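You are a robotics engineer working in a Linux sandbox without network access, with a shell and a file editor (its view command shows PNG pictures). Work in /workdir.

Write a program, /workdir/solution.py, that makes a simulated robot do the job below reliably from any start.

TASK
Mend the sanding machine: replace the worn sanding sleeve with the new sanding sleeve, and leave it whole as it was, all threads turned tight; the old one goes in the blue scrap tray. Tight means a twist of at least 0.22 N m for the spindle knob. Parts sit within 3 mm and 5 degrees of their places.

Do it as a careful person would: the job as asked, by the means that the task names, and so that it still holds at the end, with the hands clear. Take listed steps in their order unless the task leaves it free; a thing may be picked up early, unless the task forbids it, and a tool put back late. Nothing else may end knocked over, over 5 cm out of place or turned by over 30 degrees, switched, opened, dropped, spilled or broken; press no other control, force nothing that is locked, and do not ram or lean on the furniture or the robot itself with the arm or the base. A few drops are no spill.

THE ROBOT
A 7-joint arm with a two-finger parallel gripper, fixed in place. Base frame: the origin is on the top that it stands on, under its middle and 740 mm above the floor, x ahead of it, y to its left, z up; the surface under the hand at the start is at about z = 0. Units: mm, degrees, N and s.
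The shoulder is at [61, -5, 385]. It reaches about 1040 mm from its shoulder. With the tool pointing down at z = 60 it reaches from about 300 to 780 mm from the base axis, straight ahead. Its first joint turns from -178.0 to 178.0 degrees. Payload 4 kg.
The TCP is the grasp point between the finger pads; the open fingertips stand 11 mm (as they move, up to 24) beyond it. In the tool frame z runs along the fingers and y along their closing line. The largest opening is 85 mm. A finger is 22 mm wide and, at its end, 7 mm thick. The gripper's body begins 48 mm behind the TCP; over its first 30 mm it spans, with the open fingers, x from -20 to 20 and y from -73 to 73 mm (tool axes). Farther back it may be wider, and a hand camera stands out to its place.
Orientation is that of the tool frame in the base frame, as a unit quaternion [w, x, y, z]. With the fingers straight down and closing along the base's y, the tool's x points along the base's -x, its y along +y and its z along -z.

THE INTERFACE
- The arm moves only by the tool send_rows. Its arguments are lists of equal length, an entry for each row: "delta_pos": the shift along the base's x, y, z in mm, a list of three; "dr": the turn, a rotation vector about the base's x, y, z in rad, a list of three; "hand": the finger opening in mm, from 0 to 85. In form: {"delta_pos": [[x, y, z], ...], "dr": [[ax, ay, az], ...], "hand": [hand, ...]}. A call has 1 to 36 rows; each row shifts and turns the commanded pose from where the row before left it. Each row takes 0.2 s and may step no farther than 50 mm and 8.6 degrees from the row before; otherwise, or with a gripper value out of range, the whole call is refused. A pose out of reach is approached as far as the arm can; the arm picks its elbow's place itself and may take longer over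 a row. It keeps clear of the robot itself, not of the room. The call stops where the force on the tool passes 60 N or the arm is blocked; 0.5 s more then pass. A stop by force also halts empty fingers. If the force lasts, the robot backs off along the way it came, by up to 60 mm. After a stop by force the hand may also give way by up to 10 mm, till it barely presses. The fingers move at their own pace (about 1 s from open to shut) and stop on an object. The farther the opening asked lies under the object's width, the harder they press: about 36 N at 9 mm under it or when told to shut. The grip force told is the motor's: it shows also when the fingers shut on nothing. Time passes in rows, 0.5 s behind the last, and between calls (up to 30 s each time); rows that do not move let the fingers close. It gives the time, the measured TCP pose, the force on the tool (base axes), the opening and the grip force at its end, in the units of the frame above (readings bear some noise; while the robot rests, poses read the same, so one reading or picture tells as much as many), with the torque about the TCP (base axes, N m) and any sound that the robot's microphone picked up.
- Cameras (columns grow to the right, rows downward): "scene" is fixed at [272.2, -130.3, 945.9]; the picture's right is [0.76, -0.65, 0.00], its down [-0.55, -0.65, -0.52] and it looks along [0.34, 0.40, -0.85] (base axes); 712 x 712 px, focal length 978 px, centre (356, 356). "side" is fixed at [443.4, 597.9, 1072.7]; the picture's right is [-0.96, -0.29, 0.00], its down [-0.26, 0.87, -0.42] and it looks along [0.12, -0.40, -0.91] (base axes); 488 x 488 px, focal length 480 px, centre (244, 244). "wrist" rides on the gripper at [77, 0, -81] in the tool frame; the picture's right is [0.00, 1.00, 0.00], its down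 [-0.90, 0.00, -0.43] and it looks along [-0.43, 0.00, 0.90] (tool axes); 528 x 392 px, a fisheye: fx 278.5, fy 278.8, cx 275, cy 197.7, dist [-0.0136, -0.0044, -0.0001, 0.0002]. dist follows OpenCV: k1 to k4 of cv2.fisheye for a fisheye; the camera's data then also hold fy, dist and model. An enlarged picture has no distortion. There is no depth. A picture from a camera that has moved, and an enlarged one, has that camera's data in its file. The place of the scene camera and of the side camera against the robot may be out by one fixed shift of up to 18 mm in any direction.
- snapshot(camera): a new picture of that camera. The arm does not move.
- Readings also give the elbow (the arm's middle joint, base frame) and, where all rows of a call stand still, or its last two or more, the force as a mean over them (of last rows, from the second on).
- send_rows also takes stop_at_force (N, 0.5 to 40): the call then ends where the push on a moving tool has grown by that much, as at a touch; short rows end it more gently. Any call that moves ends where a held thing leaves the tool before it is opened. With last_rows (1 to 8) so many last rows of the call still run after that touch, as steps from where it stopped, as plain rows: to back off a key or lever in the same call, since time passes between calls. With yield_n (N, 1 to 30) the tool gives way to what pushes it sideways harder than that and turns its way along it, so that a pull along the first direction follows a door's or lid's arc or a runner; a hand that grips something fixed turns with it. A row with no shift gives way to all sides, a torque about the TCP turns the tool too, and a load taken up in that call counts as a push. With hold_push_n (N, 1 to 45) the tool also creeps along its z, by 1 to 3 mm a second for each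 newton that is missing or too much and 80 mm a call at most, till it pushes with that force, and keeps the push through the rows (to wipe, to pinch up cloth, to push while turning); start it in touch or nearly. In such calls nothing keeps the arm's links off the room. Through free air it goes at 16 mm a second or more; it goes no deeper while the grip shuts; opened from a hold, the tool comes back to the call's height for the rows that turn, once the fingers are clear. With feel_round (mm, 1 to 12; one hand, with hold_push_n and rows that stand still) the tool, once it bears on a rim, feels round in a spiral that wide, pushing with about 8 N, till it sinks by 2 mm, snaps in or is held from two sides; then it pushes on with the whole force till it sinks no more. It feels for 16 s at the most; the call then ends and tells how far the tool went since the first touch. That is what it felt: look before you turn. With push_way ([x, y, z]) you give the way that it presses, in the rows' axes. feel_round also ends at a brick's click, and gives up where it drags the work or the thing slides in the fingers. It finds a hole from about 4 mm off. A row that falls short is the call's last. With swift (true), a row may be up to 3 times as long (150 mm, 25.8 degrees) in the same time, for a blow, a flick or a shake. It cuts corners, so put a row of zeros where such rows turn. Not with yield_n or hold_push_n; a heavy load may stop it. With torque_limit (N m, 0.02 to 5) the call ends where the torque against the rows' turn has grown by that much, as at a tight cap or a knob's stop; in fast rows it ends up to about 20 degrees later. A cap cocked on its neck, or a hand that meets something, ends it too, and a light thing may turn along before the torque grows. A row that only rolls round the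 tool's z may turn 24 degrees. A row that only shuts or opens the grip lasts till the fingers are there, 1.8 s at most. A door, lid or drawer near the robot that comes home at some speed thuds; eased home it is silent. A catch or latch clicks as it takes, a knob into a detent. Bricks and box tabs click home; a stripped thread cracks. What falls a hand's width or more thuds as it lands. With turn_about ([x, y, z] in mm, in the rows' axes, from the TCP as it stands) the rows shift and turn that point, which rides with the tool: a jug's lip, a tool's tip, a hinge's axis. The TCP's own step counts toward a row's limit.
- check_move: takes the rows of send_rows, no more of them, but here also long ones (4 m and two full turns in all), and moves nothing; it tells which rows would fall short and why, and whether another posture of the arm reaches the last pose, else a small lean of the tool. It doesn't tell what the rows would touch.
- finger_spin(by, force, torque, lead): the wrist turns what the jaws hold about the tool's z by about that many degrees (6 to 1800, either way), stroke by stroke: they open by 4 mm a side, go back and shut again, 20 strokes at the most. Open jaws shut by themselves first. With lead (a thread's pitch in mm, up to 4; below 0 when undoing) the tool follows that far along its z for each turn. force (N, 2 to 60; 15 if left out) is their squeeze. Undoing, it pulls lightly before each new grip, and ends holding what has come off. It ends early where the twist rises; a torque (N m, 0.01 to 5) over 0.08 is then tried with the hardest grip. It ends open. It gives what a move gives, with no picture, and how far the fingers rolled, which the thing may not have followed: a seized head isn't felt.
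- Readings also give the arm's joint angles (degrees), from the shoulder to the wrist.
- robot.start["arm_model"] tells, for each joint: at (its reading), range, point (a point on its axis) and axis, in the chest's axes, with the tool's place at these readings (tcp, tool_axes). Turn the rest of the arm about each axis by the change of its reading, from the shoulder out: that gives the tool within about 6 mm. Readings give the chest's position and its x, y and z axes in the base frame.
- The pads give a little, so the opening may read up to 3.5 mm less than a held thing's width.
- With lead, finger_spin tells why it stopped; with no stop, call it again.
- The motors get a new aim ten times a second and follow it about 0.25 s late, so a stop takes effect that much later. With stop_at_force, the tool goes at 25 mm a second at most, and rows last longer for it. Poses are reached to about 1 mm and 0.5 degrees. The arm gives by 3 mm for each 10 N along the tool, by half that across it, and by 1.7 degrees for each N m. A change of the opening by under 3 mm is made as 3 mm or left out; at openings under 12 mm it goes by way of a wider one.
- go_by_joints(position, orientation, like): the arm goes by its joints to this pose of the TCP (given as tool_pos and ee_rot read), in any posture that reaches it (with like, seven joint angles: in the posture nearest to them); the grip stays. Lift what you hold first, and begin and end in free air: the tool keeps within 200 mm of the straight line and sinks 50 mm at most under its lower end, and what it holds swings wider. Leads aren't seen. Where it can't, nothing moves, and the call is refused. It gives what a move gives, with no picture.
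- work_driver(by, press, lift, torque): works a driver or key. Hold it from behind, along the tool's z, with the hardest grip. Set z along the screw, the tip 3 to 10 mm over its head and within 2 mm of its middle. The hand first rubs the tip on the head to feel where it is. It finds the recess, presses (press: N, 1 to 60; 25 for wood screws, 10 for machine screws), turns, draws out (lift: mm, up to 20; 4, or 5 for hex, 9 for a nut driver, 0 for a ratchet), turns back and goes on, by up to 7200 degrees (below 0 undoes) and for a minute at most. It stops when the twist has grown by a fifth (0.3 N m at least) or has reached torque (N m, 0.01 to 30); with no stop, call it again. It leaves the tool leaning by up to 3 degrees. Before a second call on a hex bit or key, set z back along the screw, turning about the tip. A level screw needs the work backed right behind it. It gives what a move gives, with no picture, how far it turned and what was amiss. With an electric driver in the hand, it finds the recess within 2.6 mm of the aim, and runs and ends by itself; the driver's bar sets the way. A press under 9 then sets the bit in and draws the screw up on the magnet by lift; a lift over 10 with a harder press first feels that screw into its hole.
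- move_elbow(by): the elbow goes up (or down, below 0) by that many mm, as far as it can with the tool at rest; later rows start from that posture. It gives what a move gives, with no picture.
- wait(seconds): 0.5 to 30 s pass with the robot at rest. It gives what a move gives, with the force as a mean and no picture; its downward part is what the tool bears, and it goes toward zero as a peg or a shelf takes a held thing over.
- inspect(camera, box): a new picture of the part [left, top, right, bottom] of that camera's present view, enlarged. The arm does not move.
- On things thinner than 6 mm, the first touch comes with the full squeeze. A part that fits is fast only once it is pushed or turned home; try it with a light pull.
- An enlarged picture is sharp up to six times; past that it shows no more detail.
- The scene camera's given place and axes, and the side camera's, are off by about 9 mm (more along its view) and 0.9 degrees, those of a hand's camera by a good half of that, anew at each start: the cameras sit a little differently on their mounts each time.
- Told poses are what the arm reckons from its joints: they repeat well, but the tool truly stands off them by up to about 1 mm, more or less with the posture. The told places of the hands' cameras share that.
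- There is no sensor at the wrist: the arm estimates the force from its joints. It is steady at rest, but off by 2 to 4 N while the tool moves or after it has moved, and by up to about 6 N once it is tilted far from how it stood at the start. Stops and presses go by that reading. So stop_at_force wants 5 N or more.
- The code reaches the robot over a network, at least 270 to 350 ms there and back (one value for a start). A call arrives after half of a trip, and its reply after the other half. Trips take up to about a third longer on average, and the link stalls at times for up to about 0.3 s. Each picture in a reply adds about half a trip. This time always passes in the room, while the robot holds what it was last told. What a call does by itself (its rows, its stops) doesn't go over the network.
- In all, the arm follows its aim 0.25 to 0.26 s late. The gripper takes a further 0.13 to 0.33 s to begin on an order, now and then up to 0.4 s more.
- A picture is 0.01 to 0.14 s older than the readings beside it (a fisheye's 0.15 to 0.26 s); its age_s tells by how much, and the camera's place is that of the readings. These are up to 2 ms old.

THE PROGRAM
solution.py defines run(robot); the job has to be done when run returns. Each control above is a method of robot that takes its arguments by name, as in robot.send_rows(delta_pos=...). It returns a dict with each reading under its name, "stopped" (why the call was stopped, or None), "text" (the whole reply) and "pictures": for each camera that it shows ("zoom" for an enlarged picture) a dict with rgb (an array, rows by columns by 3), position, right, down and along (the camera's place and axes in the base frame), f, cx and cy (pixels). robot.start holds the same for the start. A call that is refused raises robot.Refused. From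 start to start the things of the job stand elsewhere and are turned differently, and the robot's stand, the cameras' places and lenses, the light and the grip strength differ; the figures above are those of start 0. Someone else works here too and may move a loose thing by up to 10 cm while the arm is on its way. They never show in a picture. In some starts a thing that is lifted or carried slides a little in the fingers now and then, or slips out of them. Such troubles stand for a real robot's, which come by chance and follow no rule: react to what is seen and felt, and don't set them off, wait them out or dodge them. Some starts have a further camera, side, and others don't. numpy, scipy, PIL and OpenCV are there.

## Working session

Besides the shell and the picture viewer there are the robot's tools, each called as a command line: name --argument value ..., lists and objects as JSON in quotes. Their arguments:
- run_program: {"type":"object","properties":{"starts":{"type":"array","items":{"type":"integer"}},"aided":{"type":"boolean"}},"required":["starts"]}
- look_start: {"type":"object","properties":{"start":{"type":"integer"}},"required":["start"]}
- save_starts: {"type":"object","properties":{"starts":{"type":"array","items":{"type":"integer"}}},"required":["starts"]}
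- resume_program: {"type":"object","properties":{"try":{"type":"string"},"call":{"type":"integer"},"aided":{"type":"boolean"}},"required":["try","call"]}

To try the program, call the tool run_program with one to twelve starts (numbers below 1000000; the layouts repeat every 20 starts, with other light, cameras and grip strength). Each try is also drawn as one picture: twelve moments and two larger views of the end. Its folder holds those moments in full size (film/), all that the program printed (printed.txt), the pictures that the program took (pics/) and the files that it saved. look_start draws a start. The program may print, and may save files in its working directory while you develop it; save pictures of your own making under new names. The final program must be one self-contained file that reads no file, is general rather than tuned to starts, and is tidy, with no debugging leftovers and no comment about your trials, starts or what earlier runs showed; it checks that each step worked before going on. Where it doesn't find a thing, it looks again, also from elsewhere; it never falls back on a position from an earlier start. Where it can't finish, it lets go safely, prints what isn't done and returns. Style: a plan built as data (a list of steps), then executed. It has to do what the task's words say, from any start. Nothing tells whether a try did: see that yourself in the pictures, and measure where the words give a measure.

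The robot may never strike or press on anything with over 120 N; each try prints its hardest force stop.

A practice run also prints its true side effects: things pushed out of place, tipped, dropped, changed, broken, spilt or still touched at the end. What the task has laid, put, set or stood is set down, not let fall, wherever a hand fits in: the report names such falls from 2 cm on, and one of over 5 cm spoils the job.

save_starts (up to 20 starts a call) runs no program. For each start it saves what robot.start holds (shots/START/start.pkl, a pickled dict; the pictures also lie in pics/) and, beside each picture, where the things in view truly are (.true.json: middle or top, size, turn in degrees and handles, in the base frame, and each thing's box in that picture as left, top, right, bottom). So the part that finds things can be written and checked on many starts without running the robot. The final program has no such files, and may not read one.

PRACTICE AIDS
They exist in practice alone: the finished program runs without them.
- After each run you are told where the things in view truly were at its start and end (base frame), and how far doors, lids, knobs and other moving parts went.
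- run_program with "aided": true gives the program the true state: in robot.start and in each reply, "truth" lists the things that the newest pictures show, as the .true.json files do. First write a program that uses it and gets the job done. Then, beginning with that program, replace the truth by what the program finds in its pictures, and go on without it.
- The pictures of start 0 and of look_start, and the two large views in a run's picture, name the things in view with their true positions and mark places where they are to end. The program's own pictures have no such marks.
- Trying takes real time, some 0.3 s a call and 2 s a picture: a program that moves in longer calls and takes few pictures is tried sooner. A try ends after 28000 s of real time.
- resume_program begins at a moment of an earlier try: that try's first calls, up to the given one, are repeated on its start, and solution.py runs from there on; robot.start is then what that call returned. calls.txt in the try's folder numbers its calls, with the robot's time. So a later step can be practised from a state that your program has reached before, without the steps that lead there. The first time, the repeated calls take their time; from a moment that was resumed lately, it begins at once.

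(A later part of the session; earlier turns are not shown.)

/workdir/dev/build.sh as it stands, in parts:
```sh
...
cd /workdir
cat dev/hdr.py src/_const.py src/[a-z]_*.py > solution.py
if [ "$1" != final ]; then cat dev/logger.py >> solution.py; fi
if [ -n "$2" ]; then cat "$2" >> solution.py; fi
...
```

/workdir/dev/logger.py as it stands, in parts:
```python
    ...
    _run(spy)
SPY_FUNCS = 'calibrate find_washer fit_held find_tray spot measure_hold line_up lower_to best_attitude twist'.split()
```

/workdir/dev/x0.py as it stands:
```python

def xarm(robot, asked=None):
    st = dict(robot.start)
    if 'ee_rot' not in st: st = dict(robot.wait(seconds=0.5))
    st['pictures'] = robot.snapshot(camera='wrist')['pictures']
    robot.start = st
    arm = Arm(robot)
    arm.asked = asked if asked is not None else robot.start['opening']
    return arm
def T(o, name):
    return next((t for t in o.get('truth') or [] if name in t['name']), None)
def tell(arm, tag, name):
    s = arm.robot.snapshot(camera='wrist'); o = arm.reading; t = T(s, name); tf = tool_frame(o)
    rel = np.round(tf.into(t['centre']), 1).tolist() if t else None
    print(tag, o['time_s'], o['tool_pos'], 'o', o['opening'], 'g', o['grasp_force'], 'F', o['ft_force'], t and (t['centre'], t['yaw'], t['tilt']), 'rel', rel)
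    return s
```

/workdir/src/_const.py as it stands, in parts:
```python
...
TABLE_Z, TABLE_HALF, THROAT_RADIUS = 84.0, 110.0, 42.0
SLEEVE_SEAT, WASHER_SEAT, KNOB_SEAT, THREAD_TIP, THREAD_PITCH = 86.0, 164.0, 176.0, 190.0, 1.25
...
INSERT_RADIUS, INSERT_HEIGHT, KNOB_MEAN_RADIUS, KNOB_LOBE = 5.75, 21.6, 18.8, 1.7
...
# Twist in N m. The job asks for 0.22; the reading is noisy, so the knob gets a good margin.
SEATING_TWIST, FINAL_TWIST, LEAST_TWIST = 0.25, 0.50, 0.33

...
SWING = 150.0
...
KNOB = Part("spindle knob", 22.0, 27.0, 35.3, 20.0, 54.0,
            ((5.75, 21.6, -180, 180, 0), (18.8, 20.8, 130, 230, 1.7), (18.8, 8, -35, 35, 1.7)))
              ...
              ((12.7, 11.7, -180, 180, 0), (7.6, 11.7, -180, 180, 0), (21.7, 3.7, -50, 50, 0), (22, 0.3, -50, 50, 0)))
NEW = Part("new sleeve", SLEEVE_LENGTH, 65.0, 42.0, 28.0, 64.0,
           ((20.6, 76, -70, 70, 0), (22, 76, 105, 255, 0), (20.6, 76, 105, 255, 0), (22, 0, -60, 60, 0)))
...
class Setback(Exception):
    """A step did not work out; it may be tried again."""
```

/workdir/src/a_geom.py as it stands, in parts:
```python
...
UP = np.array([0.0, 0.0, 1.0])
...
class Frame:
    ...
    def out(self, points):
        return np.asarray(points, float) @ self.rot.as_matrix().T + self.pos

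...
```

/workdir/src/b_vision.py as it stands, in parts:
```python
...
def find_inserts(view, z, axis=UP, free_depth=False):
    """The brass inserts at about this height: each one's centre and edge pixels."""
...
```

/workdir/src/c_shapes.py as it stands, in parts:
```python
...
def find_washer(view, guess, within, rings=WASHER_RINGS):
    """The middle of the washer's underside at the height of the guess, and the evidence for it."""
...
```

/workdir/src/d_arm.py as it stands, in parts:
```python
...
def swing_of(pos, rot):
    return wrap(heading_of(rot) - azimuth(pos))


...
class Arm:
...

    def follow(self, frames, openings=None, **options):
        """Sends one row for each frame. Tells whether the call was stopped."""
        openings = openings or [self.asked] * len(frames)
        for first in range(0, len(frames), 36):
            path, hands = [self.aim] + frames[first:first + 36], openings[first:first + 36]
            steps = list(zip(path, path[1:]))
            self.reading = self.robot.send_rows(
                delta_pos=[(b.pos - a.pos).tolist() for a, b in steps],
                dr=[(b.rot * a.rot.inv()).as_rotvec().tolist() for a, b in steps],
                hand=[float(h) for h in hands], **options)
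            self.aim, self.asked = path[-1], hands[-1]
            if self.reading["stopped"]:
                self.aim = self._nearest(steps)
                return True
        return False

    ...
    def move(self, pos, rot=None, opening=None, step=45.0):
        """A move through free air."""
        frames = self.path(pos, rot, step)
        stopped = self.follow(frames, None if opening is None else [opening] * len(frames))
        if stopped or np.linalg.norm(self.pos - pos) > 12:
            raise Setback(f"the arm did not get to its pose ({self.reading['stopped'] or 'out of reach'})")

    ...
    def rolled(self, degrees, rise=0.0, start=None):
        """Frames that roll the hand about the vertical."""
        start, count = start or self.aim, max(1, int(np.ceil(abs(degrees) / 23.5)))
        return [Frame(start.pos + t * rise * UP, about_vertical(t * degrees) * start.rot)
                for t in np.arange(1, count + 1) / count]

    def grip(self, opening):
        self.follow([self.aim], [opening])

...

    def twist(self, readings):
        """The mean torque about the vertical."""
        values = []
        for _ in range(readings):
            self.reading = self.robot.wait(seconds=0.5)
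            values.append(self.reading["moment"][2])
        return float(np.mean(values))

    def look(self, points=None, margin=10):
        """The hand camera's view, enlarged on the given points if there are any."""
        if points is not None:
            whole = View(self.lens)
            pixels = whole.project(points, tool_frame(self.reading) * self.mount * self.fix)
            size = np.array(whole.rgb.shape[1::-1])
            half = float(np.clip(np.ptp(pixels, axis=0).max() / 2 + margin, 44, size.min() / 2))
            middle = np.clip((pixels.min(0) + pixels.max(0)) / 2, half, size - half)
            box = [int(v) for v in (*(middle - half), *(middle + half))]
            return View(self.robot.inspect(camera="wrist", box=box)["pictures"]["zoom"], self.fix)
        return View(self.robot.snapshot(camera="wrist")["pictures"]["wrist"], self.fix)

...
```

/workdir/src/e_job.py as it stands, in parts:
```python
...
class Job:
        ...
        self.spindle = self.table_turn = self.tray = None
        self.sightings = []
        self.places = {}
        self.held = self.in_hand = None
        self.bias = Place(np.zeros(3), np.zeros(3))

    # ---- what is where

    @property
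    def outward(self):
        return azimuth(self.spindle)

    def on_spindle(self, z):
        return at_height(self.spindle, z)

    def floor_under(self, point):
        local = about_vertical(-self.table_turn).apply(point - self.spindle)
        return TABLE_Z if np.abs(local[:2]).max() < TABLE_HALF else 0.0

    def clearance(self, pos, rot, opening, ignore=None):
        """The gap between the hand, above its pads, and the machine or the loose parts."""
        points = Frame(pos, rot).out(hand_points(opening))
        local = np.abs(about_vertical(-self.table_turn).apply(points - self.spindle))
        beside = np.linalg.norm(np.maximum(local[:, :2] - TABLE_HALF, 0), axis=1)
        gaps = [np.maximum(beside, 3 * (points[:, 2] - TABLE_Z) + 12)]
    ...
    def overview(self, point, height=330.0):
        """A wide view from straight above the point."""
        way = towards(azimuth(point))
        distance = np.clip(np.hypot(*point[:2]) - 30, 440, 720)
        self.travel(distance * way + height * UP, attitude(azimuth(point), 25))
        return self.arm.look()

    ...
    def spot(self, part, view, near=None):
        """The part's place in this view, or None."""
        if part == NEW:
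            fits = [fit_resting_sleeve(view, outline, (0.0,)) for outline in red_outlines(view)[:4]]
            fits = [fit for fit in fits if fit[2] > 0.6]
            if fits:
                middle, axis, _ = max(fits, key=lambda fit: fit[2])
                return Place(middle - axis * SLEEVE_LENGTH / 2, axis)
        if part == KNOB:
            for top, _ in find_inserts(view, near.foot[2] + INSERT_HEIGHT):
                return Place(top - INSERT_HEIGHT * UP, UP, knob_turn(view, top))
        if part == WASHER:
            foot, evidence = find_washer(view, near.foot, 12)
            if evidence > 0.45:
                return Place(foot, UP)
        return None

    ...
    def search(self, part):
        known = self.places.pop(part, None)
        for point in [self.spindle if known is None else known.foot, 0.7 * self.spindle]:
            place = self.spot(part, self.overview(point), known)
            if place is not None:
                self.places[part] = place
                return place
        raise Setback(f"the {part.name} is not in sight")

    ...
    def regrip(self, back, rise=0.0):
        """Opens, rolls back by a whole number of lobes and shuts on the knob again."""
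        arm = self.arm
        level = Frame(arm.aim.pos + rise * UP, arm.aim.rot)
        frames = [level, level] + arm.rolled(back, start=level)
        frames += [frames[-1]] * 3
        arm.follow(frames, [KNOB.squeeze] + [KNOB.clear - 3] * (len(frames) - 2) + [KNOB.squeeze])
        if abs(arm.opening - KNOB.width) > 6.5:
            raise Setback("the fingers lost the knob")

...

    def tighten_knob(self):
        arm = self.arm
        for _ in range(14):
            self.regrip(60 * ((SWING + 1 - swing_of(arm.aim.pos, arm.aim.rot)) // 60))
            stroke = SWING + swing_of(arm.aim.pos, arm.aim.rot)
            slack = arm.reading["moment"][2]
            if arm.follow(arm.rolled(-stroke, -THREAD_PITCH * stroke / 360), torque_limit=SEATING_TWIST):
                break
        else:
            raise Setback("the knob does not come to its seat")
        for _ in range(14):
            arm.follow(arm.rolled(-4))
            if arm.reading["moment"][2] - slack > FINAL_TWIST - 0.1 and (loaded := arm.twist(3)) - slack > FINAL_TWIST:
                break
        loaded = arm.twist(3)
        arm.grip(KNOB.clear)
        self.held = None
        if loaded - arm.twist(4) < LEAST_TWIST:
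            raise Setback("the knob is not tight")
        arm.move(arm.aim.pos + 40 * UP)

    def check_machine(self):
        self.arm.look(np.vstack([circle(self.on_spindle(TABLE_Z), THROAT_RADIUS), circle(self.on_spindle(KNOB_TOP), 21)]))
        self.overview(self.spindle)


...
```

resume_program --try "015_start43" --call 64 --aided true

```text
start 43: the program ran to its end; ended at 265 s after 46 calls; force stops 0; side effects: none; picture: runs/016_start43/film.png
truly, at the start (base frame, mm): new sanding sleeve middle [342.0, 372.0, 38.0], turned -155.0 degrees; clamping washer middle [330.0, 560.0, 170.0], turned -90.0 degrees; spindle knob middle [330.0, 560.0, 187.0], turned -90.0 degrees; worn sanding sleeve middle [330.0, 560.0, 124.0], turned -90.0 degrees; bobbin scrap top [185.0, 749.0, 4.0], turned -87.0 degrees
truly, at the end (base frame, mm): rubber drum middle [330.0, 561.0, 125.0], turned -88.0 degrees; new sanding sleeve middle [342.0, 372.0, 38.0], turned -155.0 degrees; clamping washer middle [262.0, 599.0, 90.0], turned 2.0 degrees; spindle knob middle [396.0, 519.0, 95.0], turned -90.0 degrees; worn sanding sleeve middle [330.0, 561.0, 124.0], turned -88.0 degrees; bobbin scrap top [185.0, 749.0, 4.0], turned -87.0 degrees; sanding machine leaflet middle [544.0, 702.0, 133.0], turned -88.0 degrees; blue scrap tray middle [185.0, 749.0, 18.0], turned -87.0 degrees; walnut cross rail middle [300.0, 265.0, 9.0], turned 0.0 degrees; long maple rail middle [315.0, 195.0, 9.0], turned 0.0 degrees
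42 (3.2, 42.9) 2.9 42.9 [('rubber', 125.0, 0), ('worn s', 165.0, 0)]
41 (7.0, 42.9) 7.1 42.9 [('rubber', 125.0, 0), ('worn s', 165.0, 0)]
40 (8.5, 42.2) 8.0 42.2 [('rubber', 125.0, 0), ('worn s', 164.0, 0)]
39 (11.8, 42.2) 12.3 42.2 [('rubber', 125.0, 0), ('worn s', 164.0, 0)]
38 (16.5, 41.9) 16.1 41.9 [('rubber', 125.0, 0), ('worn s', 164.0, 0)]
37 (21.6, 41.9) 21.2 41.9 [('rubber', 125.0, 0), ('worn s', 164.0, 0)]
36 (25.2, 41.9) 25.0 41.9 [('rubber', 125.0, 0), ('worn s', 163.0, 0)]
35 (27.9, 41.6) 27.6 41.6 [('rubber', 125.0, 0), ('worn s', 164.0, 0)]
34 (26.0, 40.9) 26.3 40.9 [('rubber', 165.0, 0), ('worn s', 164.0, 0)]
```

resume_program --try "015_start41" --call 67 --aided true

```text
start 41: the program ran to its end; ended at 251 s after 46 calls; force stops 0; side effects: none; picture: runs/017_start41/film.png
truly, at the start (base frame, mm): new sanding sleeve middle [338.0, 188.0, 38.0], turned -87.0 degrees; clamping washer middle [330.0, 360.0, 170.0], turned -90.0 degrees; spindle knob middle [330.0, 360.0, 187.0], turned -90.0 degrees; worn sanding sleeve middle [330.0, 360.0, 124.0], turned -90.0 degrees; bobbin scrap top [297.0, 627.0, 4.0], turned -85.0 degrees
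truly, at the end (base frame, mm): rubber drum middle [330.0, 360.0, 125.0], turned -90.0 degrees; new sanding sleeve middle [338.0, 188.0, 38.0], turned -87.0 degrees; clamping washer middle [273.0, 414.0, 90.0], turned 0.0 degrees; spindle knob middle [388.0, 308.0, 95.0], turned -102.0 degrees; worn sanding sleeve middle [330.0, 360.0, 124.0], turned -90.0 degrees; bobbin scrap top [297.0, 627.0, 4.0], turned -85.0 degrees; blue scrap tray middle [297.0, 627.0, 18.0], turned -85.0 degrees; sanding machine leaflet middle [538.0, 582.0, 133.0], turned -80.0 degrees; walnut cross rail middle [300.0, 65.0, 9.0], turned 0.0 degrees; long maple rail middle [315.0, -5.0, 9.0], turned 0.0 degrees
42 (3.9, 43.2) 3.7 43.2 [('rubber', 125.0, 0), ('worn s', 163.0, 0)]
41 (5.7, 43.2) 4.2 43.2 [('rubber', 125.0, 0), ('worn s', 164.0, 0)]
40 (7.0, 43.2) 7.4 43.2 [('rubber', 125.0, 0), ('worn s', 163.0, 0)]
39 (9.5, 42.8) 9.2 42.8 [('rubber', 125.0, 0), ('worn s', 163.0, 0)]
38 (13.0, 42.8) 12.3 42.8 [('rubber', 125.0, 0), ('worn s', 163.0, 0)]
37 (15.3, 42.8) 15.7 42.8 [('rubber', 125.0, 0), ('worn s', 164.0, 0)]
36 (16.0, 42.8) 16.1 42.8 [('rubber', 125.0, 0), ('worn s', 164.0, 0)]
35 (18.5, 42.8) 18.2 42.8 [('rubber', 125.0, 0), ('worn s', 164.0, 0)]
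34 (25.1, 42.0) 25.6 42.0 [('rubber', 125.0, 0), ('worn s', 163.0, 0)]
```

```bash
cd /workdir && cat > dev/lg.sh <<'E'
#!/bin/bash
# usage: lg.sh run_dir from_regex [nlines]
sed -n "/$2/,\$p" /workdir/runs/$1/log.txt | grep -v -E "settle" | sed -E 's/stopped in row ([0-9]+): the (.{6}).*/STOP\1 \2/; s/<_run_code//; s/ q7 [-0-9.]+//; s/ send / /; s/<fit_over_spindle//; s/\.0([],])/\1/g; s/, /,/g' | cut -c1-170 | head -${3:-60}
E
chmod +x dev/lg.sh; grep -E "T clamp|T spindle|!!|find_washer" runs/015_start46/log.txt | tail -12 | cut -c1-120; dev/lg.sh 015_start45 "move<centre_at<start_knob" 60 | grep -v " T " | tail -42 | head -24
```

```text
      T clamping washer [665.0, 197.0, 170.0] yaw -135.0 tilt 0 rel [0.3, 0.5, 23.2]
      T clamping washer [665.0, 197.0, 209.0] yaw -135.0 tilt 0 rel [0.5, 0.1, 22.6]
      T clamping washer [664.0, 197.0, 219.0] yaw -135.0 tilt 0 rel [0.2, -0.3, 22.7]
      T clamping washer [640.0, 271.0, 219.0] yaw -45.0 tilt 0 rel [0.3, -0.1, 23.0]
      T clamping washer [641.0, 271.0, 99.0] yaw -45.0 tilt 0 rel [0.1, 0.5, 23.5]
      T clamping washer [641.0, 271.0, 90.0] yaw -45.0 tilt 0 rel [0.5, 0.4, 23.2]
    = find_washer [[640.46, 270.48, 84.0], 0.79]
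      T clamping washer [691.0, 282.0, 90.0] yaw -44.0 tilt 0
    = find_washer [[639.26, 259.28, 84.0], 0.06]
    = find_washer [[646.66, 281.28, 84.0], 0.02]
    = find_washer [[647.46, 265.28, 84.0], 0.06]
!! fit the clamping washer: the clamping washer is not in sight
144 start_knob t313.6 [594.3,127,210.9] sw150 F[3.7,-1.4,3.6] M0.0 o35.7 g38.0
145 start_knob t315.4 [594.1,127,210.7] sw102 F[2.1,-0.3,-1.3] M0.08 o35.7 g37.7 STOP3 torque
146 start_knob t316.5 [594.1,127,210.8] sw102 F[6.1,1.2,-13.4] M0.09 o35.7 g37.9
147 start_knob t317.6 [594.1,127,210.8] sw102 F[4,0.6,-6.6] M0.1 o35.7 g38.1
148 regrip<tighten_knob t320.7 [593.9,127.5,213.3] sw102 F[2,0.2,-1.4] M0.08 o35.7 g38.0
149 tighten_knob t325.2 [593.8,126.9,212.3] sw-150 F[2.7,-0.6,0.2] M-0.03 o35.7 g37.6
150 regrip<tighten_knob t332.6 [594,126.9,212.5] sw150 F[1.3,-0.4,-0.8] M0.01 o35.7 g37.8
151 tighten_knob t339.6 [594,127.3,211.4] sw-150 F[0.7,0,3.1] M0.08 o35.7 g38.1
152 regrip<tighten_knob t346.7 [593.8,127.2,211.1] sw150 F[0.4,1.6,-0.5] M-0.06 o35.7 g37.9
153 tighten_knob t354.1 [593.9,127.2,209.9] sw-150 F[0.3,0.4,1] M0.06 o35.7 g37.6
154 regrip<tighten_knob t362.1 [593.6,127.1,209.8] sw150 F[0,2.3,2.6] M-0.02 o35.7 g38.0
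155 tighten_knob t368.3 [593.7,126.9,208.7] sw-150 F[-0.6,2.6,1.7] M0.18 o35.7 g37.6
156 regrip<tighten_knob t375.9 [594.6,126.8,208.1] sw150 F[3.2,2.3,0.1] M0.05 o35.3 g38.0
157 tighten_knob t382.4 [594.4,127.7,207] sw-150 F[0.8,1.2,-1.4] M0.07 o35.3 g37.3
158 regrip<tighten_knob t389.8 [594.8,126.9,207.3] sw150 F[4.5,3.6,0.8] M0.01 o35.7 g38.2
159 tighten_knob t392.3 [593.7,126.8,207.2] sw67 F[1.3,0.4,-1.2] M0.04 o35.7 g37.4 STOP4 torque
160 tighten_knob t393.3 [593.7,126.8,207.2] sw63 F[1.5,0.3,-0.2] M0.04 o35.7 g37.9
161 tighten_knob t394.4 [593.6,126.8,207.2] sw60 F[0.8,-0.1,-1] M0.16 o35.7 g37.9
162 tighten_knob t395.5 [593.6,126.8,207.2] sw55 F[1.3,0.9,-1.6] M0.13 o35.7 g37.2
163 tighten_knob t396.5 [593.6,126.9,207.2] sw51 F[0.7,0.6,-0.5] M0.1 o35.7 g38.2
164 tighten_knob t397.6 [593.5,126.9,207.1] sw47 F[2.1,0.1,-0.9] M0.11 o35.7 g38.0
165 tighten_knob t398.6 [593.5,126.9,207.1] sw43 F[2,0.7,0.1] M0.07 o35.7 g37.8
166 tighten_knob t399.7 [593.4,127,207.1] sw40 F[2.3,0.4,-1.2] M-0.01 o35.7 g37.6
167 tighten_knob t400.8 [593.4,127,207.1] sw35 F[1.2,-0.6,-1.6] M0.22 o35.7 g38.3
```

```bash
cd /workdir
python3 - <<'E'
s=open('src/_const.py').read()
s=s.replace('65.0, 42.0, 28.0, 64.0','65.0, 42.5, 38.0, 64.0')
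s=s.replace("SEATING_TWIST, FINAL_TWIST, LEAST_TWIST = 0.25, 0.50, 0.33","SEATING_TWIST, FINAL_TWIST, LEAST_TWIST = 0.30, 0.48, 0.33")
open('src/_const.py','w').write(s)
s=open('src/d_arm.py').read()
a=s.index('    def twist(self'); b=s.index('    def look(')
s=s[:a]+s[b:]
s=s.replace('''    def follow(self''','''    @property
    def twist(self):
        return self.reading["moment"][2]

    @property
    def swing(self):
        return swing_of(self.aim.pos, self.aim.rot)

    def follow(self''')
open('src/d_arm.py','w').write(s)
s=open('src/e_job.py').read()
a=s.index('    def tighten_knob'); b=s.index('    def check_machine')
s=s[:a]+'''    def snug_knob(self, slack):
        """Turns on in small steps. What the wrist's torque drops by on letting go is the knob's twist."""
        arm = self.arm
        for step in range(12):
            arm.follow(arm.rolled(-4))
            if arm.twist - slack > FINAL_TWIST or (step >= 6 and arm.twist - slack < 0.15):
                break
        loaded = arm.twist
        arm.grip(KNOB.clear)
        return loaded - arm.twist

    def tighten_knob(self):
        arm, slack = self.arm, []
        for _ in range(24):
            self.regrip(60 * ((SWING + 1 - arm.swing) // 60))
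            slack.append(arm.twist)
            stroke = SWING + arm.swing
            if arm.follow(arm.rolled(-stroke, -THREAD_PITCH * stroke / 360), torque_limit=SEATING_TWIST):
                if arm.swing < 50 - SWING:
                    self.regrip(120)
                if self.snug_knob(np.median(slack)) > LEAST_TWIST:
                    self.held = None
                    arm.move(arm.aim.pos + 40 * UP)
                    return
        raise Setback("the knob does not get tight")

'''+s[b:]
s=s.replace("frames = [level, level] + arm.rolled","frames = [level, level] + arm.rolled")
s=s.replace("[KNOB.squeeze] + [KNOB.clear - 3]","[arm.asked] + [KNOB.clear - 3]")
s=s.replace('''            foot, evidence = find_washer(view, near.foot, 12)''','''            foot, evidence = find_washer(view, *((near.foot, 12) if near else (self.on_spindle(TABLE_Z), 100)))''')
s=s.replace("find_inserts(view, near.foot[2] + INSERT_HEIGHT)","find_inserts(view, TABLE_Z + INSERT_HEIGHT)")
s=s.replace("place = self.spot(part, self.overview(point), known)","place = self.spot(part, self.overview(point))")
open('src/e_job.py','w').write(s)
s=open('dev/logger.py').read()
s=s.replace("best_attitude twist","best_attitude snug_knob")
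open('dev/logger.py','w').write(s)
E
dev/build.sh
```

```text
(no output)
```

run_program --starts '[47,49,50,51,52,53,54,55,56,57,58,59]' --aided true

```text
start 47: the program ran to its end; ended at 401 s after 170 calls; force stops 0; side effects: none; picture: runs/018_start47/film.png
truly, at the start (base frame, mm): new sanding sleeve middle [306.0, 141.0, 38.0], turned 150.0 degrees; clamping washer middle [488.0, 92.0, 170.0], turned -135.0 degrees; spindle knob middle [488.0, 92.0, 187.0], turned -135.0 degrees; worn sanding sleeve middle [488.0, 92.0, 124.0], turned -135.0 degrees; bobbin scrap top [632.0, 283.0, 4.0], turned -131.0 degrees
truly, at the end (base frame, mm): new sanding sleeve middle [488.0, 92.0, 124.0], turned 180.0 degrees; clamping washer middle [488.0, 92.0, 170.0], turned -84.0 degrees; spindle knob middle [488.0, 92.0, 187.0], turned 68.0 degrees; worn sanding sleeve middle [632.0, 285.0, 42.0], turned -122.0 degrees; bobbin scrap top [632.0, 283.0, 4.0], turned -131.0 degrees; walnut cross rail middle [258.0, -96.0, 9.0], turned -45.0 degrees; blue scrap tray middle [632.0, 283.0, 18.0], turned -131.0 degrees; sanding machine leaflet middle [795.0, 112.0, 133.0], turned -134.0 degrees
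Done.

start 49: the program ran to its end; ended at 328 s after 164 calls; force stops 0; side effects: bobbin sleeve is still touched; picture: runs/018_start49/film.png
truly, at the start (base frame, mm): new sanding sleeve middle [495.0, 232.0, 38.0], turned 52.0 degrees; clamping washer middle [629.0, 163.0, 170.0], turned -135.0 degrees; spindle knob middle [629.0, 163.0, 187.0], turned -135.0 degrees; worn sanding sleeve middle [629.0, 163.0, 124.0], turned -135.0 degrees; bobbin scrap top [811.0, 347.0, 4.0], turned -135.0 degrees
truly, at the end (base frame, mm): rubber drum middle [630.0, 162.0, 125.0], turned -135.0 degrees; new sanding sleeve middle [621.0, 161.0, 241.0], turned 116.0 degrees; clamping washer middle [611.0, 239.0, 90.0], turned -43.0 degrees; spindle knob middle [650.0, 87.0, 95.0], turned -135.0 degrees; worn sanding sleeve middle [813.0, 349.0, 42.0], turned -126.0 degrees; bobbin scrap top [811.0, 347.0, 4.0], turned -135.0 degrees; sanding machine leaflet middle [920.0, 145.0, 133.0], turned -128.0 degrees; blue scrap tray middle [811.0, 347.0, 18.0], turned -135.0 degrees; walnut cross rail middle [400.0, -25.0, 9.0], turned -45.0 degrees; long maple rail middle [361.0, -85.0, 9.0], turned -45.0 degrees
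fit the new sleeve: the new sleeve does not go onto the spindle
fit the new sleeve: the new sleeve does not go onto the spindle
Not done: fit the new sleeve; fit the clamping washer; start the knob on its thread; tighten the knob; check the machine

start 50: the program ran to its end; ended at 394 s after 164 calls; force stops 0; side effects: none; picture: runs/018_start50/film.png
truly, at the start (base frame, mm): new sanding sleeve middle [243.0, -151.0, 38.0], turned 33.0 degrees; clamping washer middle [410.0, -280.0, 170.0], turned -180.0 degrees; spindle knob middle [410.0, -280.0, 187.0], turned -180.0 degrees; worn sanding sleeve middle [410.0, -280.0, 124.0], turned 180.0 degrees; bobbin scrap top [636.0, -234.0, 4.0], turned 176.0 degrees
truly, at the end (base frame, mm): new sanding sleeve middle [411.0, -281.0, 124.0], turned 29.0 degrees; clamping washer middle [410.0, -281.0, 170.0], turned -134.0 degrees; spindle knob middle [410.0, -280.0, 187.0], turned 12.0 degrees; worn sanding sleeve middle [638.0, -235.0, 42.0], turned -166.0 degrees; bobbin scrap top [636.0, -234.0, 4.0], turned 176.0 degrees; sanding machine leaflet middle [591.0, -497.0, 133.0], turned -178.0 degrees; blue scrap tray middle [636.0, -234.0, 18.0], turned 176.0 degrees; walnut cross rail middle [115.0, -250.0, 9.0], turned -90.0 degrees
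Done.

start 51: the program ran to its end; ended at 200 s after 75 calls; force stops 1, the hardest at 63 N; side effects: bobbin leaflet is still touched; picture: runs/018_start51/film.png
truly, at the start (base frame, mm): new sanding sleeve middle [381.0, -60.0, 38.0], turned 38.0 degrees; clamping washer middle [488.0, 92.0, 170.0], turned -135.0 degrees; spindle knob middle [488.0, 92.0, 187.0], turned -135.0 degrees; worn sanding sleeve middle [488.0, 92.0, 124.0], turned -135.0 degrees; bobbin scrap top [602.0, 283.0, 4.0], turned -126.0 degrees
truly, at the end (base frame, mm): rubber drum middle [488.0, 91.0, 125.0], turned -135.0 degrees; new sanding sleeve middle [381.0, -60.0, 38.0], turned 38.0 degrees; clamping washer middle [474.0, 169.0, 90.0], turned -45.0 degrees; spindle knob middle [502.0, 14.0, 95.0], turned -139.0 degrees; worn sanding sleeve middle [602.0, 284.0, 42.0], turned -121.0 degrees; bobbin scrap top [602.0, 284.0, 4.0], turned -126.0 degrees; sanding machine leaflet middle [835.0, 23.0, 144.0], turned -135.0 degrees; blue scrap tray middle [602.0, 284.0, 18.0], turned -126.0 degrees
fit the new sleeve: the arm did not get to its pose (stopped in row 10: the force on the tool passed its limit at 63 N (the readings are from after the stop); the commanded pose is now the measured one)
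fit the new sleeve: the arm did not get to its pose (stopped in row 2: the arm was blocked (hand on something outside); the commanded pose is now the measured one)
Not done: fit the new sleeve; fit the clamping washer; start the knob on its thread; tighten the knob; check the machine

start 52: the program ran to its end; ended at 347 s after 159 calls; force stops 0; side effects: bobbin sleeve is still touched; picture: runs/018_start52/film.png
truly, at the start (base frame, mm): new sanding sleeve middle [431.0, 259.0, 38.0], turned -30.0 degrees; clamping washer middle [559.0, 163.0, 170.0], turned -135.0 degrees; spindle knob middle [559.0, 163.0, 187.0], turned -135.0 degrees; worn sanding sleeve middle [559.0, 163.0, 124.0], turned -135.0 degrees; bobbin scrap top [712.0, 384.0, 4.0], turned -128.0 degrees; walnut cross rail middle [329.0, -25.0, 9.0], turned -45.0 degrees
truly, at the end (base frame, mm): rubber drum middle [559.0, 162.0, 125.0], turned -129.0 degrees; new sanding sleeve middle [560.0, 163.0, 244.0], turned -152.0 degrees; clamping washer middle [537.0, 238.0, 90.0], turned -45.0 degrees; spindle knob middle [579.0, 87.0, 95.0], turned 166.0 degrees; worn sanding sleeve middle [714.0, 385.0, 42.0], turned -122.0 degrees; bobbin scrap top [712.0, 384.0, 4.0], turned -128.0 degrees; blue scrap tray middle [712.0, 384.0, 18.0], turned -128.0 degrees; sanding machine leaflet middle [891.0, 176.0, 133.0], turned -139.0 degrees; walnut cross rail middle [329.0, -25.0, 9.0], turned -45.0 degrees; long maple rail middle [290.0, -85.0, 9.0], turned -45.0 degrees
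fit the new sleeve: the new sleeve does not go onto the spindle
fit the new sleeve: the new sleeve does not go onto the spindle
Not done: fit the new sleeve; fit the clamping washer; start the knob on its thread; tighten the knob; check the machine

start 53: the program ran to its end; ended at 475 s after 212 calls; force stops 0; side effects: none; picture: runs/018_start53/film.png
truly, at the start (base frame, mm): new sanding sleeve middle [397.0, 120.0, 38.0], turned -23.0 degrees; clamping washer middle [629.0, 163.0, 170.0], turned -135.0 degrees; spindle knob middle [629.0, 163.0, 187.0], turned -135.0 degrees; worn sanding sleeve middle [629.0, 163.0, 124.0], turned -135.0 degrees; bobbin scrap top [679.0, 411.0, 4.0], turned -140.0 degrees
truly, at the end (base frame, mm): new sanding sleeve middle [629.0, 163.0, 124.0], turned -23.0 degrees; clamping washer middle [630.0, 163.0, 170.0], turned -93.0 degrees; spindle knob middle [629.0, 163.0, 187.0], turned 14.0 degrees; worn sanding sleeve middle [681.0, 414.0, 42.0], turned -118.0 degrees; bobbin scrap top [679.0, 411.0, 4.0], turned -140.0 degrees; blue scrap tray middle [679.0, 411.0, 18.0], turned -140.0 degrees; sanding machine leaflet middle [949.0, 157.0, 133.0], turned -136.0 degrees; walnut cross rail middle [400.0, -25.0, 9.0], turned -45.0 degrees
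Done.

start 54: the program ran to its end; ended at 431 s after 179 calls; force stops 0; side effects: none; picture: runs/018_start54/film.png
truly, at the start (base frame, mm): new sanding sleeve middle [281.0, 227.0, 38.0], turned -36.0 degrees; clamping washer middle [523.0, 127.0, 170.0], turned -135.0 degrees; spindle knob middle [523.0, 127.0, 187.0], turned -135.0 degrees; worn sanding sleeve middle [523.0, 127.0, 124.0], turned -135.0 degrees; bobbin scrap top [672.0, 308.0, 4.0], turned -134.0 degrees
truly, at the end (base frame, mm): new sanding sleeve middle [525.0, 127.0, 124.0], turned -51.0 degrees; clamping washer middle [524.0, 127.0, 170.0], turned -77.0 degrees; spindle knob middle [523.0, 127.0, 187.0], turned 69.0 degrees; worn sanding sleeve middle [673.0, 309.0, 42.0], turned -124.0 degrees; bobbin scrap top [672.0, 308.0, 4.0], turned -134.0 degrees; sanding machine leaflet middle [799.0, 116.0, 133.0], turned -133.0 degrees; blue scrap tray middle [672.0, 308.0, 18.0], turned -134.0 degrees; walnut cross rail middle [293.0, -60.0, 9.0], turned -45.0 degrees
Done.

start 55: the program ran to its end; ended at 424 s after 172 calls; force stops 0; side effects: none; picture: runs/018_start55/film.png
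truly, at the start (base frame, mm): new sanding sleeve middle [355.0, 379.0, 38.0], turned -28.0 degrees; clamping washer middle [330.0, 560.0, 170.0], turned -90.0 degrees; spindle knob middle [330.0, 560.0, 187.0], turned -90.0 degrees; worn sanding sleeve middle [330.0, 560.0, 124.0], turned -90.0 degrees; bobbin scrap top [215.0, 787.0, 4.0], turned -127.0 degrees
truly, at the end (base frame, mm): new sanding sleeve middle [330.0, 561.0, 124.0], turned -29.0 degrees; clamping washer middle [330.0, 560.0, 170.0], turned -40.0 degrees; spindle knob middle [330.0, 560.0, 187.0], turned 115.0 degrees; worn sanding sleeve middle [214.0, 787.0, 42.0], turned -74.0 degrees; bobbin scrap top [215.0, 787.0, 4.0], turned -127.0 degrees; walnut cross rail middle [300.0, 265.0, 9.0], turned 0.0 degrees; sanding machine leaflet middle [545.0, 783.0, 133.0], turned -87.0 degrees; blue scrap tray middle [215.0, 787.0, 18.0], turned -127.0 degrees
Done.

start 56: the program ran to its end; ended at 163 s after 52 calls; force stops 0; side effects: none; picture: runs/018_start56/film.png
truly, at the start (base frame, mm): new sanding sleeve middle [302.0, 171.0, 38.0], turned -18.0 degrees; clamping washer middle [559.0, 92.0, 170.0], turned -135.0 degrees; spindle knob middle [559.0, 92.0, 187.0], turned -135.0 degrees; worn sanding sleeve middle [559.0, 92.0, 124.0], turned -135.0 degrees; bobbin scrap top [639.0, 348.0, 4.0], turned -152.0 degrees
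truly, at the end (base frame, mm): rubber drum middle [559.0, 92.0, 125.0], turned -135.0 degrees; new sanding sleeve middle [302.0, 171.0, 38.0], turned -18.0 degrees; clamping washer middle [546.0, 170.0, 90.0], turned -45.0 degrees; spindle knob middle [574.0, 16.0, 95.0], turned -141.0 degrees; worn sanding sleeve middle [559.0, 92.0, 124.0], turned -135.0 degrees; bobbin scrap top [639.0, 348.0, 4.0], turned -152.0 degrees; blue scrap tray middle [639.0, 348.0, 18.0], turned -152.0 degrees; sanding machine leaflet middle [854.0, 109.0, 133.0], turned -131.0 degrees; walnut cross rail middle [329.0, -96.0, 9.0], turned -45.0 degrees; long maple rail middle [290.0, -156.0, 9.0], turned -45.0 degrees
take off the clamping washer: the arm did not get to its pose (stopped in row 3: the held thing left the tool; the commanded pose is now the measured one)
Not done: take off the clamping washer; pull off the worn sleeve; put the worn sleeve in the scrap tray; fit the new sleeve; fit the clamping washer; start the knob on its thread; tighten the knob; check the machine

start 57: the program ran to its end; ended at 428 s after 187 calls; force stops 0; side effects: none; picture: runs/018_start57/film.png
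truly, at the start (base frame, mm): new sanding sleeve middle [474.0, -23.0, 38.0], turned 16.0 degrees; clamping washer middle [559.0, 163.0, 170.0], turned -135.0 degrees; spindle knob middle [559.0, 163.0, 187.0], turned -135.0 degrees; worn sanding sleeve middle [559.0, 163.0, 124.0], turned -135.0 degrees; bobbin scrap top [671.0, 405.0, 4.0], turned -167.0 degrees; long maple rail middle [290.0, -85.0, 9.0], turned -45.0 degrees; walnut cross rail middle [329.0, -25.0, 9.0], turned -45.0 degrees; long maple rail middle [233.0, -141.0, 9.0], turned -45.0 degrees
truly, at the end (base frame, mm): new sanding sleeve middle [559.0, 162.0, 124.0], turned 32.0 degrees; clamping washer middle [559.0, 163.0, 170.0], turned -89.0 degrees; spindle knob middle [559.0, 163.0, 187.0], turned 16.0 degrees; worn sanding sleeve middle [670.0, 405.0, 42.0], turned -120.0 degrees; bobbin scrap top [671.0, 405.0, 4.0], turned -167.0 degrees; walnut cross rail middle [329.0, -25.0, 9.0], turned -45.0 degrees; blue scrap tray middle [671.0, 405.0, 18.0], turned -167.0 degrees; sanding machine leaflet middle [887.0, 169.0, 133.0], turned -136.0 degrees
Done.

start 58: the program ran to its end; ended at 424 s after 179 calls; force stops 0; side effects: none; picture: runs/018_start58/film.png
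truly, at the start (base frame, mm): new sanding sleeve middle [428.0, 49.0, 38.0], turned -145.0 degrees; clamping washer middle [559.0, 163.0, 170.0], turned -135.0 degrees; spindle knob middle [559.0, 163.0, 187.0], turned -135.0 degrees; worn sanding sleeve middle [559.0, 163.0, 124.0], turned -135.0 degrees; bobbin scrap top [742.0, 365.0, 4.0], turned -121.0 degrees
truly, at the end (base frame, mm): new sanding sleeve middle [559.0, 162.0, 124.0], turned -152.0 degrees; clamping washer middle [559.0, 163.0, 170.0], turned -83.0 degrees; spindle knob middle [559.0, 163.0, 187.0], turned 7.0 degrees; worn sanding sleeve middle [744.0, 366.0, 42.0], turned -121.0 degrees; bobbin scrap top [743.0, 365.0, 4.0], turned -121.0 degrees; sanding machine leaflet middle [794.0, 96.0, 133.0], turned -133.0 degrees; walnut cross rail middle [329.0, -25.0, 9.0], turned -45.0 degrees; blue scrap tray middle [743.0, 365.0, 18.0], turned -121.0 degrees
Done.

start 59: the program ran to its end; ended at 242 s after 96 calls; force stops 0; side effects: bobbin sleeve is still touched; picture: runs/018_start59/film.png
truly, at the start (base frame, mm): new sanding sleeve middle [442.0, 123.0, 38.0], turned 168.0 degrees; clamping washer middle [629.0, 163.0, 170.0], turned -135.0 degrees; spindle knob middle [629.0, 163.0, 187.0], turned -135.0 degrees; worn sanding sleeve middle [629.0, 163.0, 124.0], turned -135.0 degrees; bobbin scrap top [775.0, 346.0, 4.0], turned -152.0 degrees; walnut cross rail middle [400.0, -25.0, 9.0], turned -45.0 degrees
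truly, at the end (base frame, mm): rubber drum middle [629.0, 163.0, 125.0], turned -130.0 degrees; new sanding sleeve middle [627.0, 157.0, 260.0], turned 161.0 degrees; clamping washer middle [610.0, 238.0, 90.0], turned -44.0 degrees; spindle knob middle [649.0, 88.0, 95.0], turned -135.0 degrees; worn sanding sleeve middle [776.0, 346.0, 42.0], turned -125.0 degrees; bobbin scrap top [775.0, 346.0, 4.0], turned -152.0 degrees; sanding machine leaflet middle [916.0, 139.0, 133.0], turned -135.0 degrees; blue scrap tray middle [775.0, 346.0, 18.0], turned -152.0 degrees; walnut cross rail middle [400.0, -25.0, 9.0], turned -45.0 degrees; long maple rail middle [361.0, -85.0, 9.0], turned -45.0 degrees
fit the new sleeve: the new sleeve sits askew in the fingers
fit the new sleeve: the new sleeve sits askew in the fingers
Not done: fit the new sleeve; fit the clamping washer; start the knob on its thread; tighten the knob; check the machine
```

```bash
cd /workdir && cat > dev/ev.py <<'E'
import sys,re,glob,numpy as np
# events: in-hand slides during free moves, things moved while not touched
for d in sys.argv[1:]:
    last={}; call=''; out=[]; held=False
    for l in open(d+'/log.txt'):
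        if re.match(r'\d+ ',l):
            call=l.split(' t')[0][:60] if False else ' '.join(l.split()[:3])[:52]; m=re.search(r' g([\d.]+)',l)
            if m: was=held; held=float(m.group(1))>2
            if 'heard' in l or 'left the tool' in l: out.append('  %s: %s'%(call,l[l.index('q7'):].strip()[:90]))
        m=re.match(r'\s+T (.+?) (\[.*?\]) yaw (\S+) tilt (\S+)(?: rel (\[.*\]))?',l)
        if m and 'scrap ' not in l+' '*0 or m and 'tray' in l:
            n=m.group(1); p=np.array(eval(m.group(2))); rel=np.array(eval(m.group(5))) if m.group(5) else None; tilt=m.group(4)
            if n in last:
                p0,r0,h0,t0=last[n]
                if held and h0 and rel is not None and r0 is not None and np.linalg.norm(rel-r0)>2.4 and 'knob<' not in call+'<' or (held and h0 and rel is not None and r0 is not None and np.linalg.norm(rel-r0)>2.4 and 'move' in call): out.append('  %s: %s slid %s tilt %s->%s'%(call,n[:9],np.round(rel-r0,1).tolist(),t0,tilt))
                elif rel is None and np.linalg.norm(p-p0)>6 and not (held and 'sleeve' in n and 'worn' in n): out.append('  %s: %s moved %s -> %s tilt %s'%(call,n[:9],p0.tolist(),p.tolist(),tilt))
            last[n]=(p,rel,held,tilt)
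    print(d); print('\n'.join(out[:8]))
E
python3 dev/ev.py runs/018_*
```

```text
runs/018_start47
  136 send move<rise_to<travel<line_up: spindle k slid [0.5, 0.1, -3.0] tilt 0->0
runs/018_start49

runs/018_start50

runs/018_start51

runs/018_start52
  98 send feel<lower_to<fit_over_spindle<fit_new_sleev: new sandi slid [-2.8, 0.3, -9.3] tilt 1->2
  105 send feel<lower_to<fit_over_spindle<fit_new_slee: new sandi slid [-1.5, 0.7, -9.5] tilt 1->7
runs/018_start53
  51 send move<remove_washer: clamping  slid [-0.5, -0.9, -11.9] tilt 0->0
  99 send move<fit_over_spindle<fit_new_sleeve: rubber dr moved [629.0, 163.0, 125.0] -> [629.0, 163.0, 179.0] tilt 1
  103 send move<centre_at<fit_over_spindle<fit_new_sle: rubber dr moved [629.0, 163.0, 179.0] -> [630.0, 162.0, 143.0] tilt 1
  108 send feel<lower_to<fit_over_spindle<fit_new_slee: rubber dr moved [629.0, 163.0, 144.0] -> [629.0, 163.0, 130.0] tilt 1
  122 send move<fit_over_spindle<fit_new_sleeve: rubber dr moved [629.0, 163.0, 125.0] -> [631.0, 163.0, 189.0] tilt 3
  126 send move<centre_at<fit_over_spindle<fit_new_sle: rubber dr moved [631.0, 163.0, 188.0] -> [629.0, 163.0, 154.0] tilt 1
  126 send move<centre_at<fit_over_spindle<fit_new_sle: new sandi slid [-2.5, -0.2, -7.5] tilt 5->5
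runs/018_start54
  74 send move<travel<pick_up<fit_over_spindle<fit_new: new sandi moved [281.0, 227.0, 38.0] -> [296.0, 232.0, 38.0] tilt 0
  75 insp look<look_at<pick_up<fit_over_spindle<fit_ne: new sandi moved [296.0, 232.0, 38.0] -> [359.0, 250.0, 38.0] tilt 0
runs/018_start55

runs/018_start56
  52 send move<travel<park<remove_washer: q7 41.8 stopped in row 3: the held thing left the tool; the commanded pose is now the meas
runs/018_start57

runs/018_start58
  38 send move<travel<park<park_knob: spindle k slid [0.3, 0.7, -3.5] tilt 0->0
  80 send move<travel<pick_up<fit_over_spindle<fit_new: new sandi moved [428.0, 49.0, 38.0] -> [418.0, 60.0, 38.0] tilt 0
  81 insp look<look_at<pick_up<fit_over_spindle<fit_ne: new sandi moved [418.0, 60.0, 38.0] -> [381.0, 103.0, 38.0] tilt 0
  147 send move<travel<line_up<start_knob: spindle k slid [0.6, 0.1, -3.1] tilt 1->0
runs/018_start59
  90 send feel<lower_to<fit_over_spindle<fit_new_sleev: new sandi slid [-1.1, 0.0, -3.8] tilt 1->4
  91 send feel<lower_to<fit_over_spindle<fit_new_sleev: new sandi slid [0.0, 0.0, -5.6] tilt 4->1
  92 send feel<lower_to<fit_over_spindle<fit_new_sleev: new sandi slid [-0.4, -0.3, -8.0] tilt 1->0
```

```bash
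cd /workdir && dev/lg.sh 018_start56 "close_on<remove_washer" 14; echo; dev/lg.sh 018_start53 "close_on<remove_washer" 14; echo;  dev/lg.sh 018_start59 "close_on<pick_up" 36;  echo; dev/lg.sh 018_start51 "find_tray" 3;  dev/lg.sh 018_start51 "travel<pick_up" 8
```

```text
48 grip<close_on<remove_washer t155.6 [558.1,92.3,192.7] sw-0 F[-0.3,1,0.2] M-0.22 o24.8 g24.0
49 move<remove_washer t157.5 [558.1,92.6,230.5] sw-0 F[0.6,1,-0.4] M-0.2 o24.8 g24.3
      T clamping washer [559,93,208] yaw -135.0 tilt 0 rel [1,-0.2,22.5]
50 move<rise_to<travel<park<remove_washer t158.5 [557.6,92.6,241.2] sw-0 F[1,1.4,1.7] M-0.19 o24.8 g24.3
      T clamping washer [558,93,218] yaw -135.0 tilt 0 rel [0.5,-0.3,23.2]
51 move<travel<park<remove_washer t161.5 [546.6,170.9,241.6] sw82 F[1.7,-0.1,-0.2] M-0.35 o24.8 g23.3
      T clamping washer [547,171,219] yaw -45.0 tilt 0 rel [0.1,0.4,22.6]
52 move<travel<park<remove_washer t163.0 [546.7,170.4,122.2] sw82 F[-0.7,0.7,1] M-0.1 o9.2 g0.0 STOP3 held t
      T clamping washer [546,170,90] yaw -45.0 tilt 0 rel [-0.2,-0.7,32.2]
!! take off the clamping washer: the arm did not get to its pose (STOP3 held t
!! Not done: take off the clamping washer; pull off the worn sleeve; put the worn sleeve in the scrap tray; fit the new sleeve; fit the clamping washer; start the knob on

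50 grip<close_on<remove_washer t163.4 [629.3,162.1,192.5] sw-0 F[0.5,-0.3,-1] M0.05 o25.2 g42.1
51 move<remove_washer t165.2 [628.8,162.3,230.4] sw-0 F[0.4,-0.7,-2.7] M-0.1 o25.2 g42.0
      T clamping washer [629,162,208] yaw -135.0 tilt 0 rel [0.1,0.2,22.4]
52 move<rise_to<travel<park<remove_washer t166.3 [629.3,162.9,240.5] sw-0 F[0.9,-0.7,0.3] M0.11 o25.2 g42.2
      T clamping washer [629,163,218] yaw -135.0 tilt 0 rel [-0.3,-0.3,22.5]
53 move<travel<park<remove_washer t169.3 [609.1,238.4,240.4] sw83 F[0.9,-1.4,-0.9] M-0.06 o25.2 g41.8
      T clamping washer [610,238,218] yaw -45.0 tilt 0 rel [-0.7,0.7,22.4]
54 move<travel<park<remove_washer t170.9 [608.8,238.1,121.5] sw83 F[0.2,-0.6,-0.2] M-0.07 o25.2 g42.1
      T clamping washer [610,238,99] yaw -45.0 tilt 0 rel [-0.4,1.1,22.5]
55 feel<lower_to<park<remove_washer t173.6 [609.5,238.9,112.4] sw83 F[2.5,-0.4,-0.2] M-0.07 o25.2 g41.9 STOP8 force 
      T clamping washer [610,239,90] yaw -45.0 tilt 0 rel [-0.1,0.4,22.4]
    = lower_to -0.1
56 grip<let_go<park<remove_washer t175.2 [609.5,238.9,112.3] sw83 F[2.7,-0.2,-0.6] M-0.06 o46.0 g0.0
57 move<let_go<park<remove_washer t176.3 [609,238.1,157.4] sw83 F[1,-1.9,0.3] M0.03 o46.0 g0.1

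80 grip<close_on<pick_up<fit_new_sleeve t216.2 [440.9,121.9,65] sw4 F[-0.3,1.8,1] M-0.02 o42.4 g9.8
      T new sanding sleeve [442,122,38] yaw 168.0 tilt 0 rel [1,0.3,27]
81 insp look<measure_hold<pick_up<fit_new_sleeve
    = fit_held [[[-4.1,2.58,69.03],[-0,-0.04,-1],None],0.62]
    = measure_hold True hand [[0.28,-0.19,65.59],[-0,-0,-1],None]
82 move<rise_to<travel<line_up t219.1 [440.7,122.3,278.4] sw4 F[0.6,-0.3,-0.1] M-0.08 o42.4 g9.8
      T new sanding sleeve [442,123,252] yaw 168.0 tilt 0 rel [1.4,-0.2,26.4]
83 move<travel<line_up t220.9 [629.4,161.4,277.9] sw-0 F[0.1,0.1,-0.5] M0.01 o42.4 g9.4
      T new sanding sleeve [630,161,251] yaw 162.0 tilt 0 rel [0.5,0.5,26.9]
84 move<travel<line_up t222.0 [628.1,160.8,270.4] sw0 F[-0.7,-0.1,-0.6] M0.06 o42.4 g10.1
      T new sanding sleeve [629,161,244] yaw 162.0 tilt 0 rel [0.9,0,26.4]
85 insp look<measure_hold<line_up
    = fit_held [[[-0.71,-0.15,67.83],[-0.02,0.01,-1],None],0.67]
    = measure_hold True hand [[3.68,-2.92,64.39],[-0.02,0.04,-1],None]
86 insp look<line_up<fit_new_sleeve
    = line_up [[628.42,162.55,84],14.5]
87 move<centre_at<fit_new_sleeve t224.8 [626.6,158.2,234.9] sw0 F[1.1,0.8,-0.4] M0.05 o42.4 g9.3
      T new sanding sleeve [627,158,208] yaw 162.0 tilt 1 rel [0.8,0.3,26.9]
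      T new sanding sleeve [628,158,209] yaw 162.0 tilt 1 rel [1.5,0.4,26.3]
      T new sanding sleeve [628,159,209] yaw 162.0 tilt 1 rel [1.5,0.6,26.2]
90 feel<lower_to<fit_new_sleeve t229.0 [627.7,159.5,225.4] sw0 F[0.2,-0.3,-0.9] M-0.07 o42.4 g8.9 STOP6 force 
      T new sanding sleeve [628,159,203] yaw 161.0 tilt 4 rel [0.4,0.6,22.4]
91 feel<lower_to<fit_new_sleeve t230.8 [627.8,159.5,220.8] sw0 F[-0.7,1.1,0.2] M-0.04 o42.1 g9.6 STOP5 force 
      T new sanding sleeve [628,159,204] yaw 161.0 tilt 1 rel [0.4,0.6,16.8]
92 feel<lower_to<fit_new_sleeve t235.6 [628,162.3,147.8] sw-0 F[2.4,4.1,3.3] M-0.02 o42.1 g8.9
      T new sanding sleeve [628,162,139] yaw 161.0 tilt 0 rel [0,0.3,8.8]
    = lower_to -2.61
93 move<fit_new_sleeve t239.1 [626.9,157.5,269.8] sw0 F[0.4,0.2,-0.7] M-0.06 o42.4 g9.3
      T rubber drum [629,163,125] yaw -130.0 tilt 0
      T new sanding sleeve [627,157,261] yaw 161.0 tilt 3 rel [0.1,0.5,8.8]
94 move<travel<line_up t240.1 [627,157.4,269.4] sw0 F[0.1,-0.2,-0.6] M-0.04 o42.4 g9.6
      T new sanding sleeve [627,157,260] yaw 161.0 tilt 3 rel [0.1,0.4,9.4]
95 insp look<measure_hold<line_up
    = fit_held [[[-12.54,-1.57,72.61],[0.19,0.04,-0.98],None],0.22]
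    = measure_hold False hand [[3.68,-2.92,64.39],[-0.02,0.04,-1],None]
!! fit the new sleeve: the new sleeve sits askew in the fingers

    = find_tray [[602.49,283.96,0],54.34]
    = spot [[899.4,-19.18,0],[0,0,1],None]
13 move<travel<grasp_fitted_knob<unscrew_knob t27.5 [489.3,91.7,235.3] sw-145 F[0.1,1.4,-1.8] M-0.13 o54.4 g0.1
74 move<travel<pick_up<fit_new_sleeve t198.4 [860.6,17.3,236.5] sw-3 F[-2.9,1.3,-0.3] M0.02 o66.4 g0.5 stops so far: 1,the hardest at 63 N STOP10 force 
!! fit the new sleeve: the arm did not get to its pose (STOP10 force 
    = best_attitude [np.int64(0),30]
75 move<travel<pick_up<fit_new_sleeve t200.2 [870.7,17.7,239.6] sw-9 F[-4.6,1.5,1.9] M0.05 o66.9 g0.8 stops so far: 2,the hardest at 63 N STOP2 arm wa
!! fit the new sleeve: the arm did not get to its pose (STOP2 arm wa
!! Not done: fit the new sleeve; fit the clamping washer; start the knob on its thread; tighten the knob; check the machine
```

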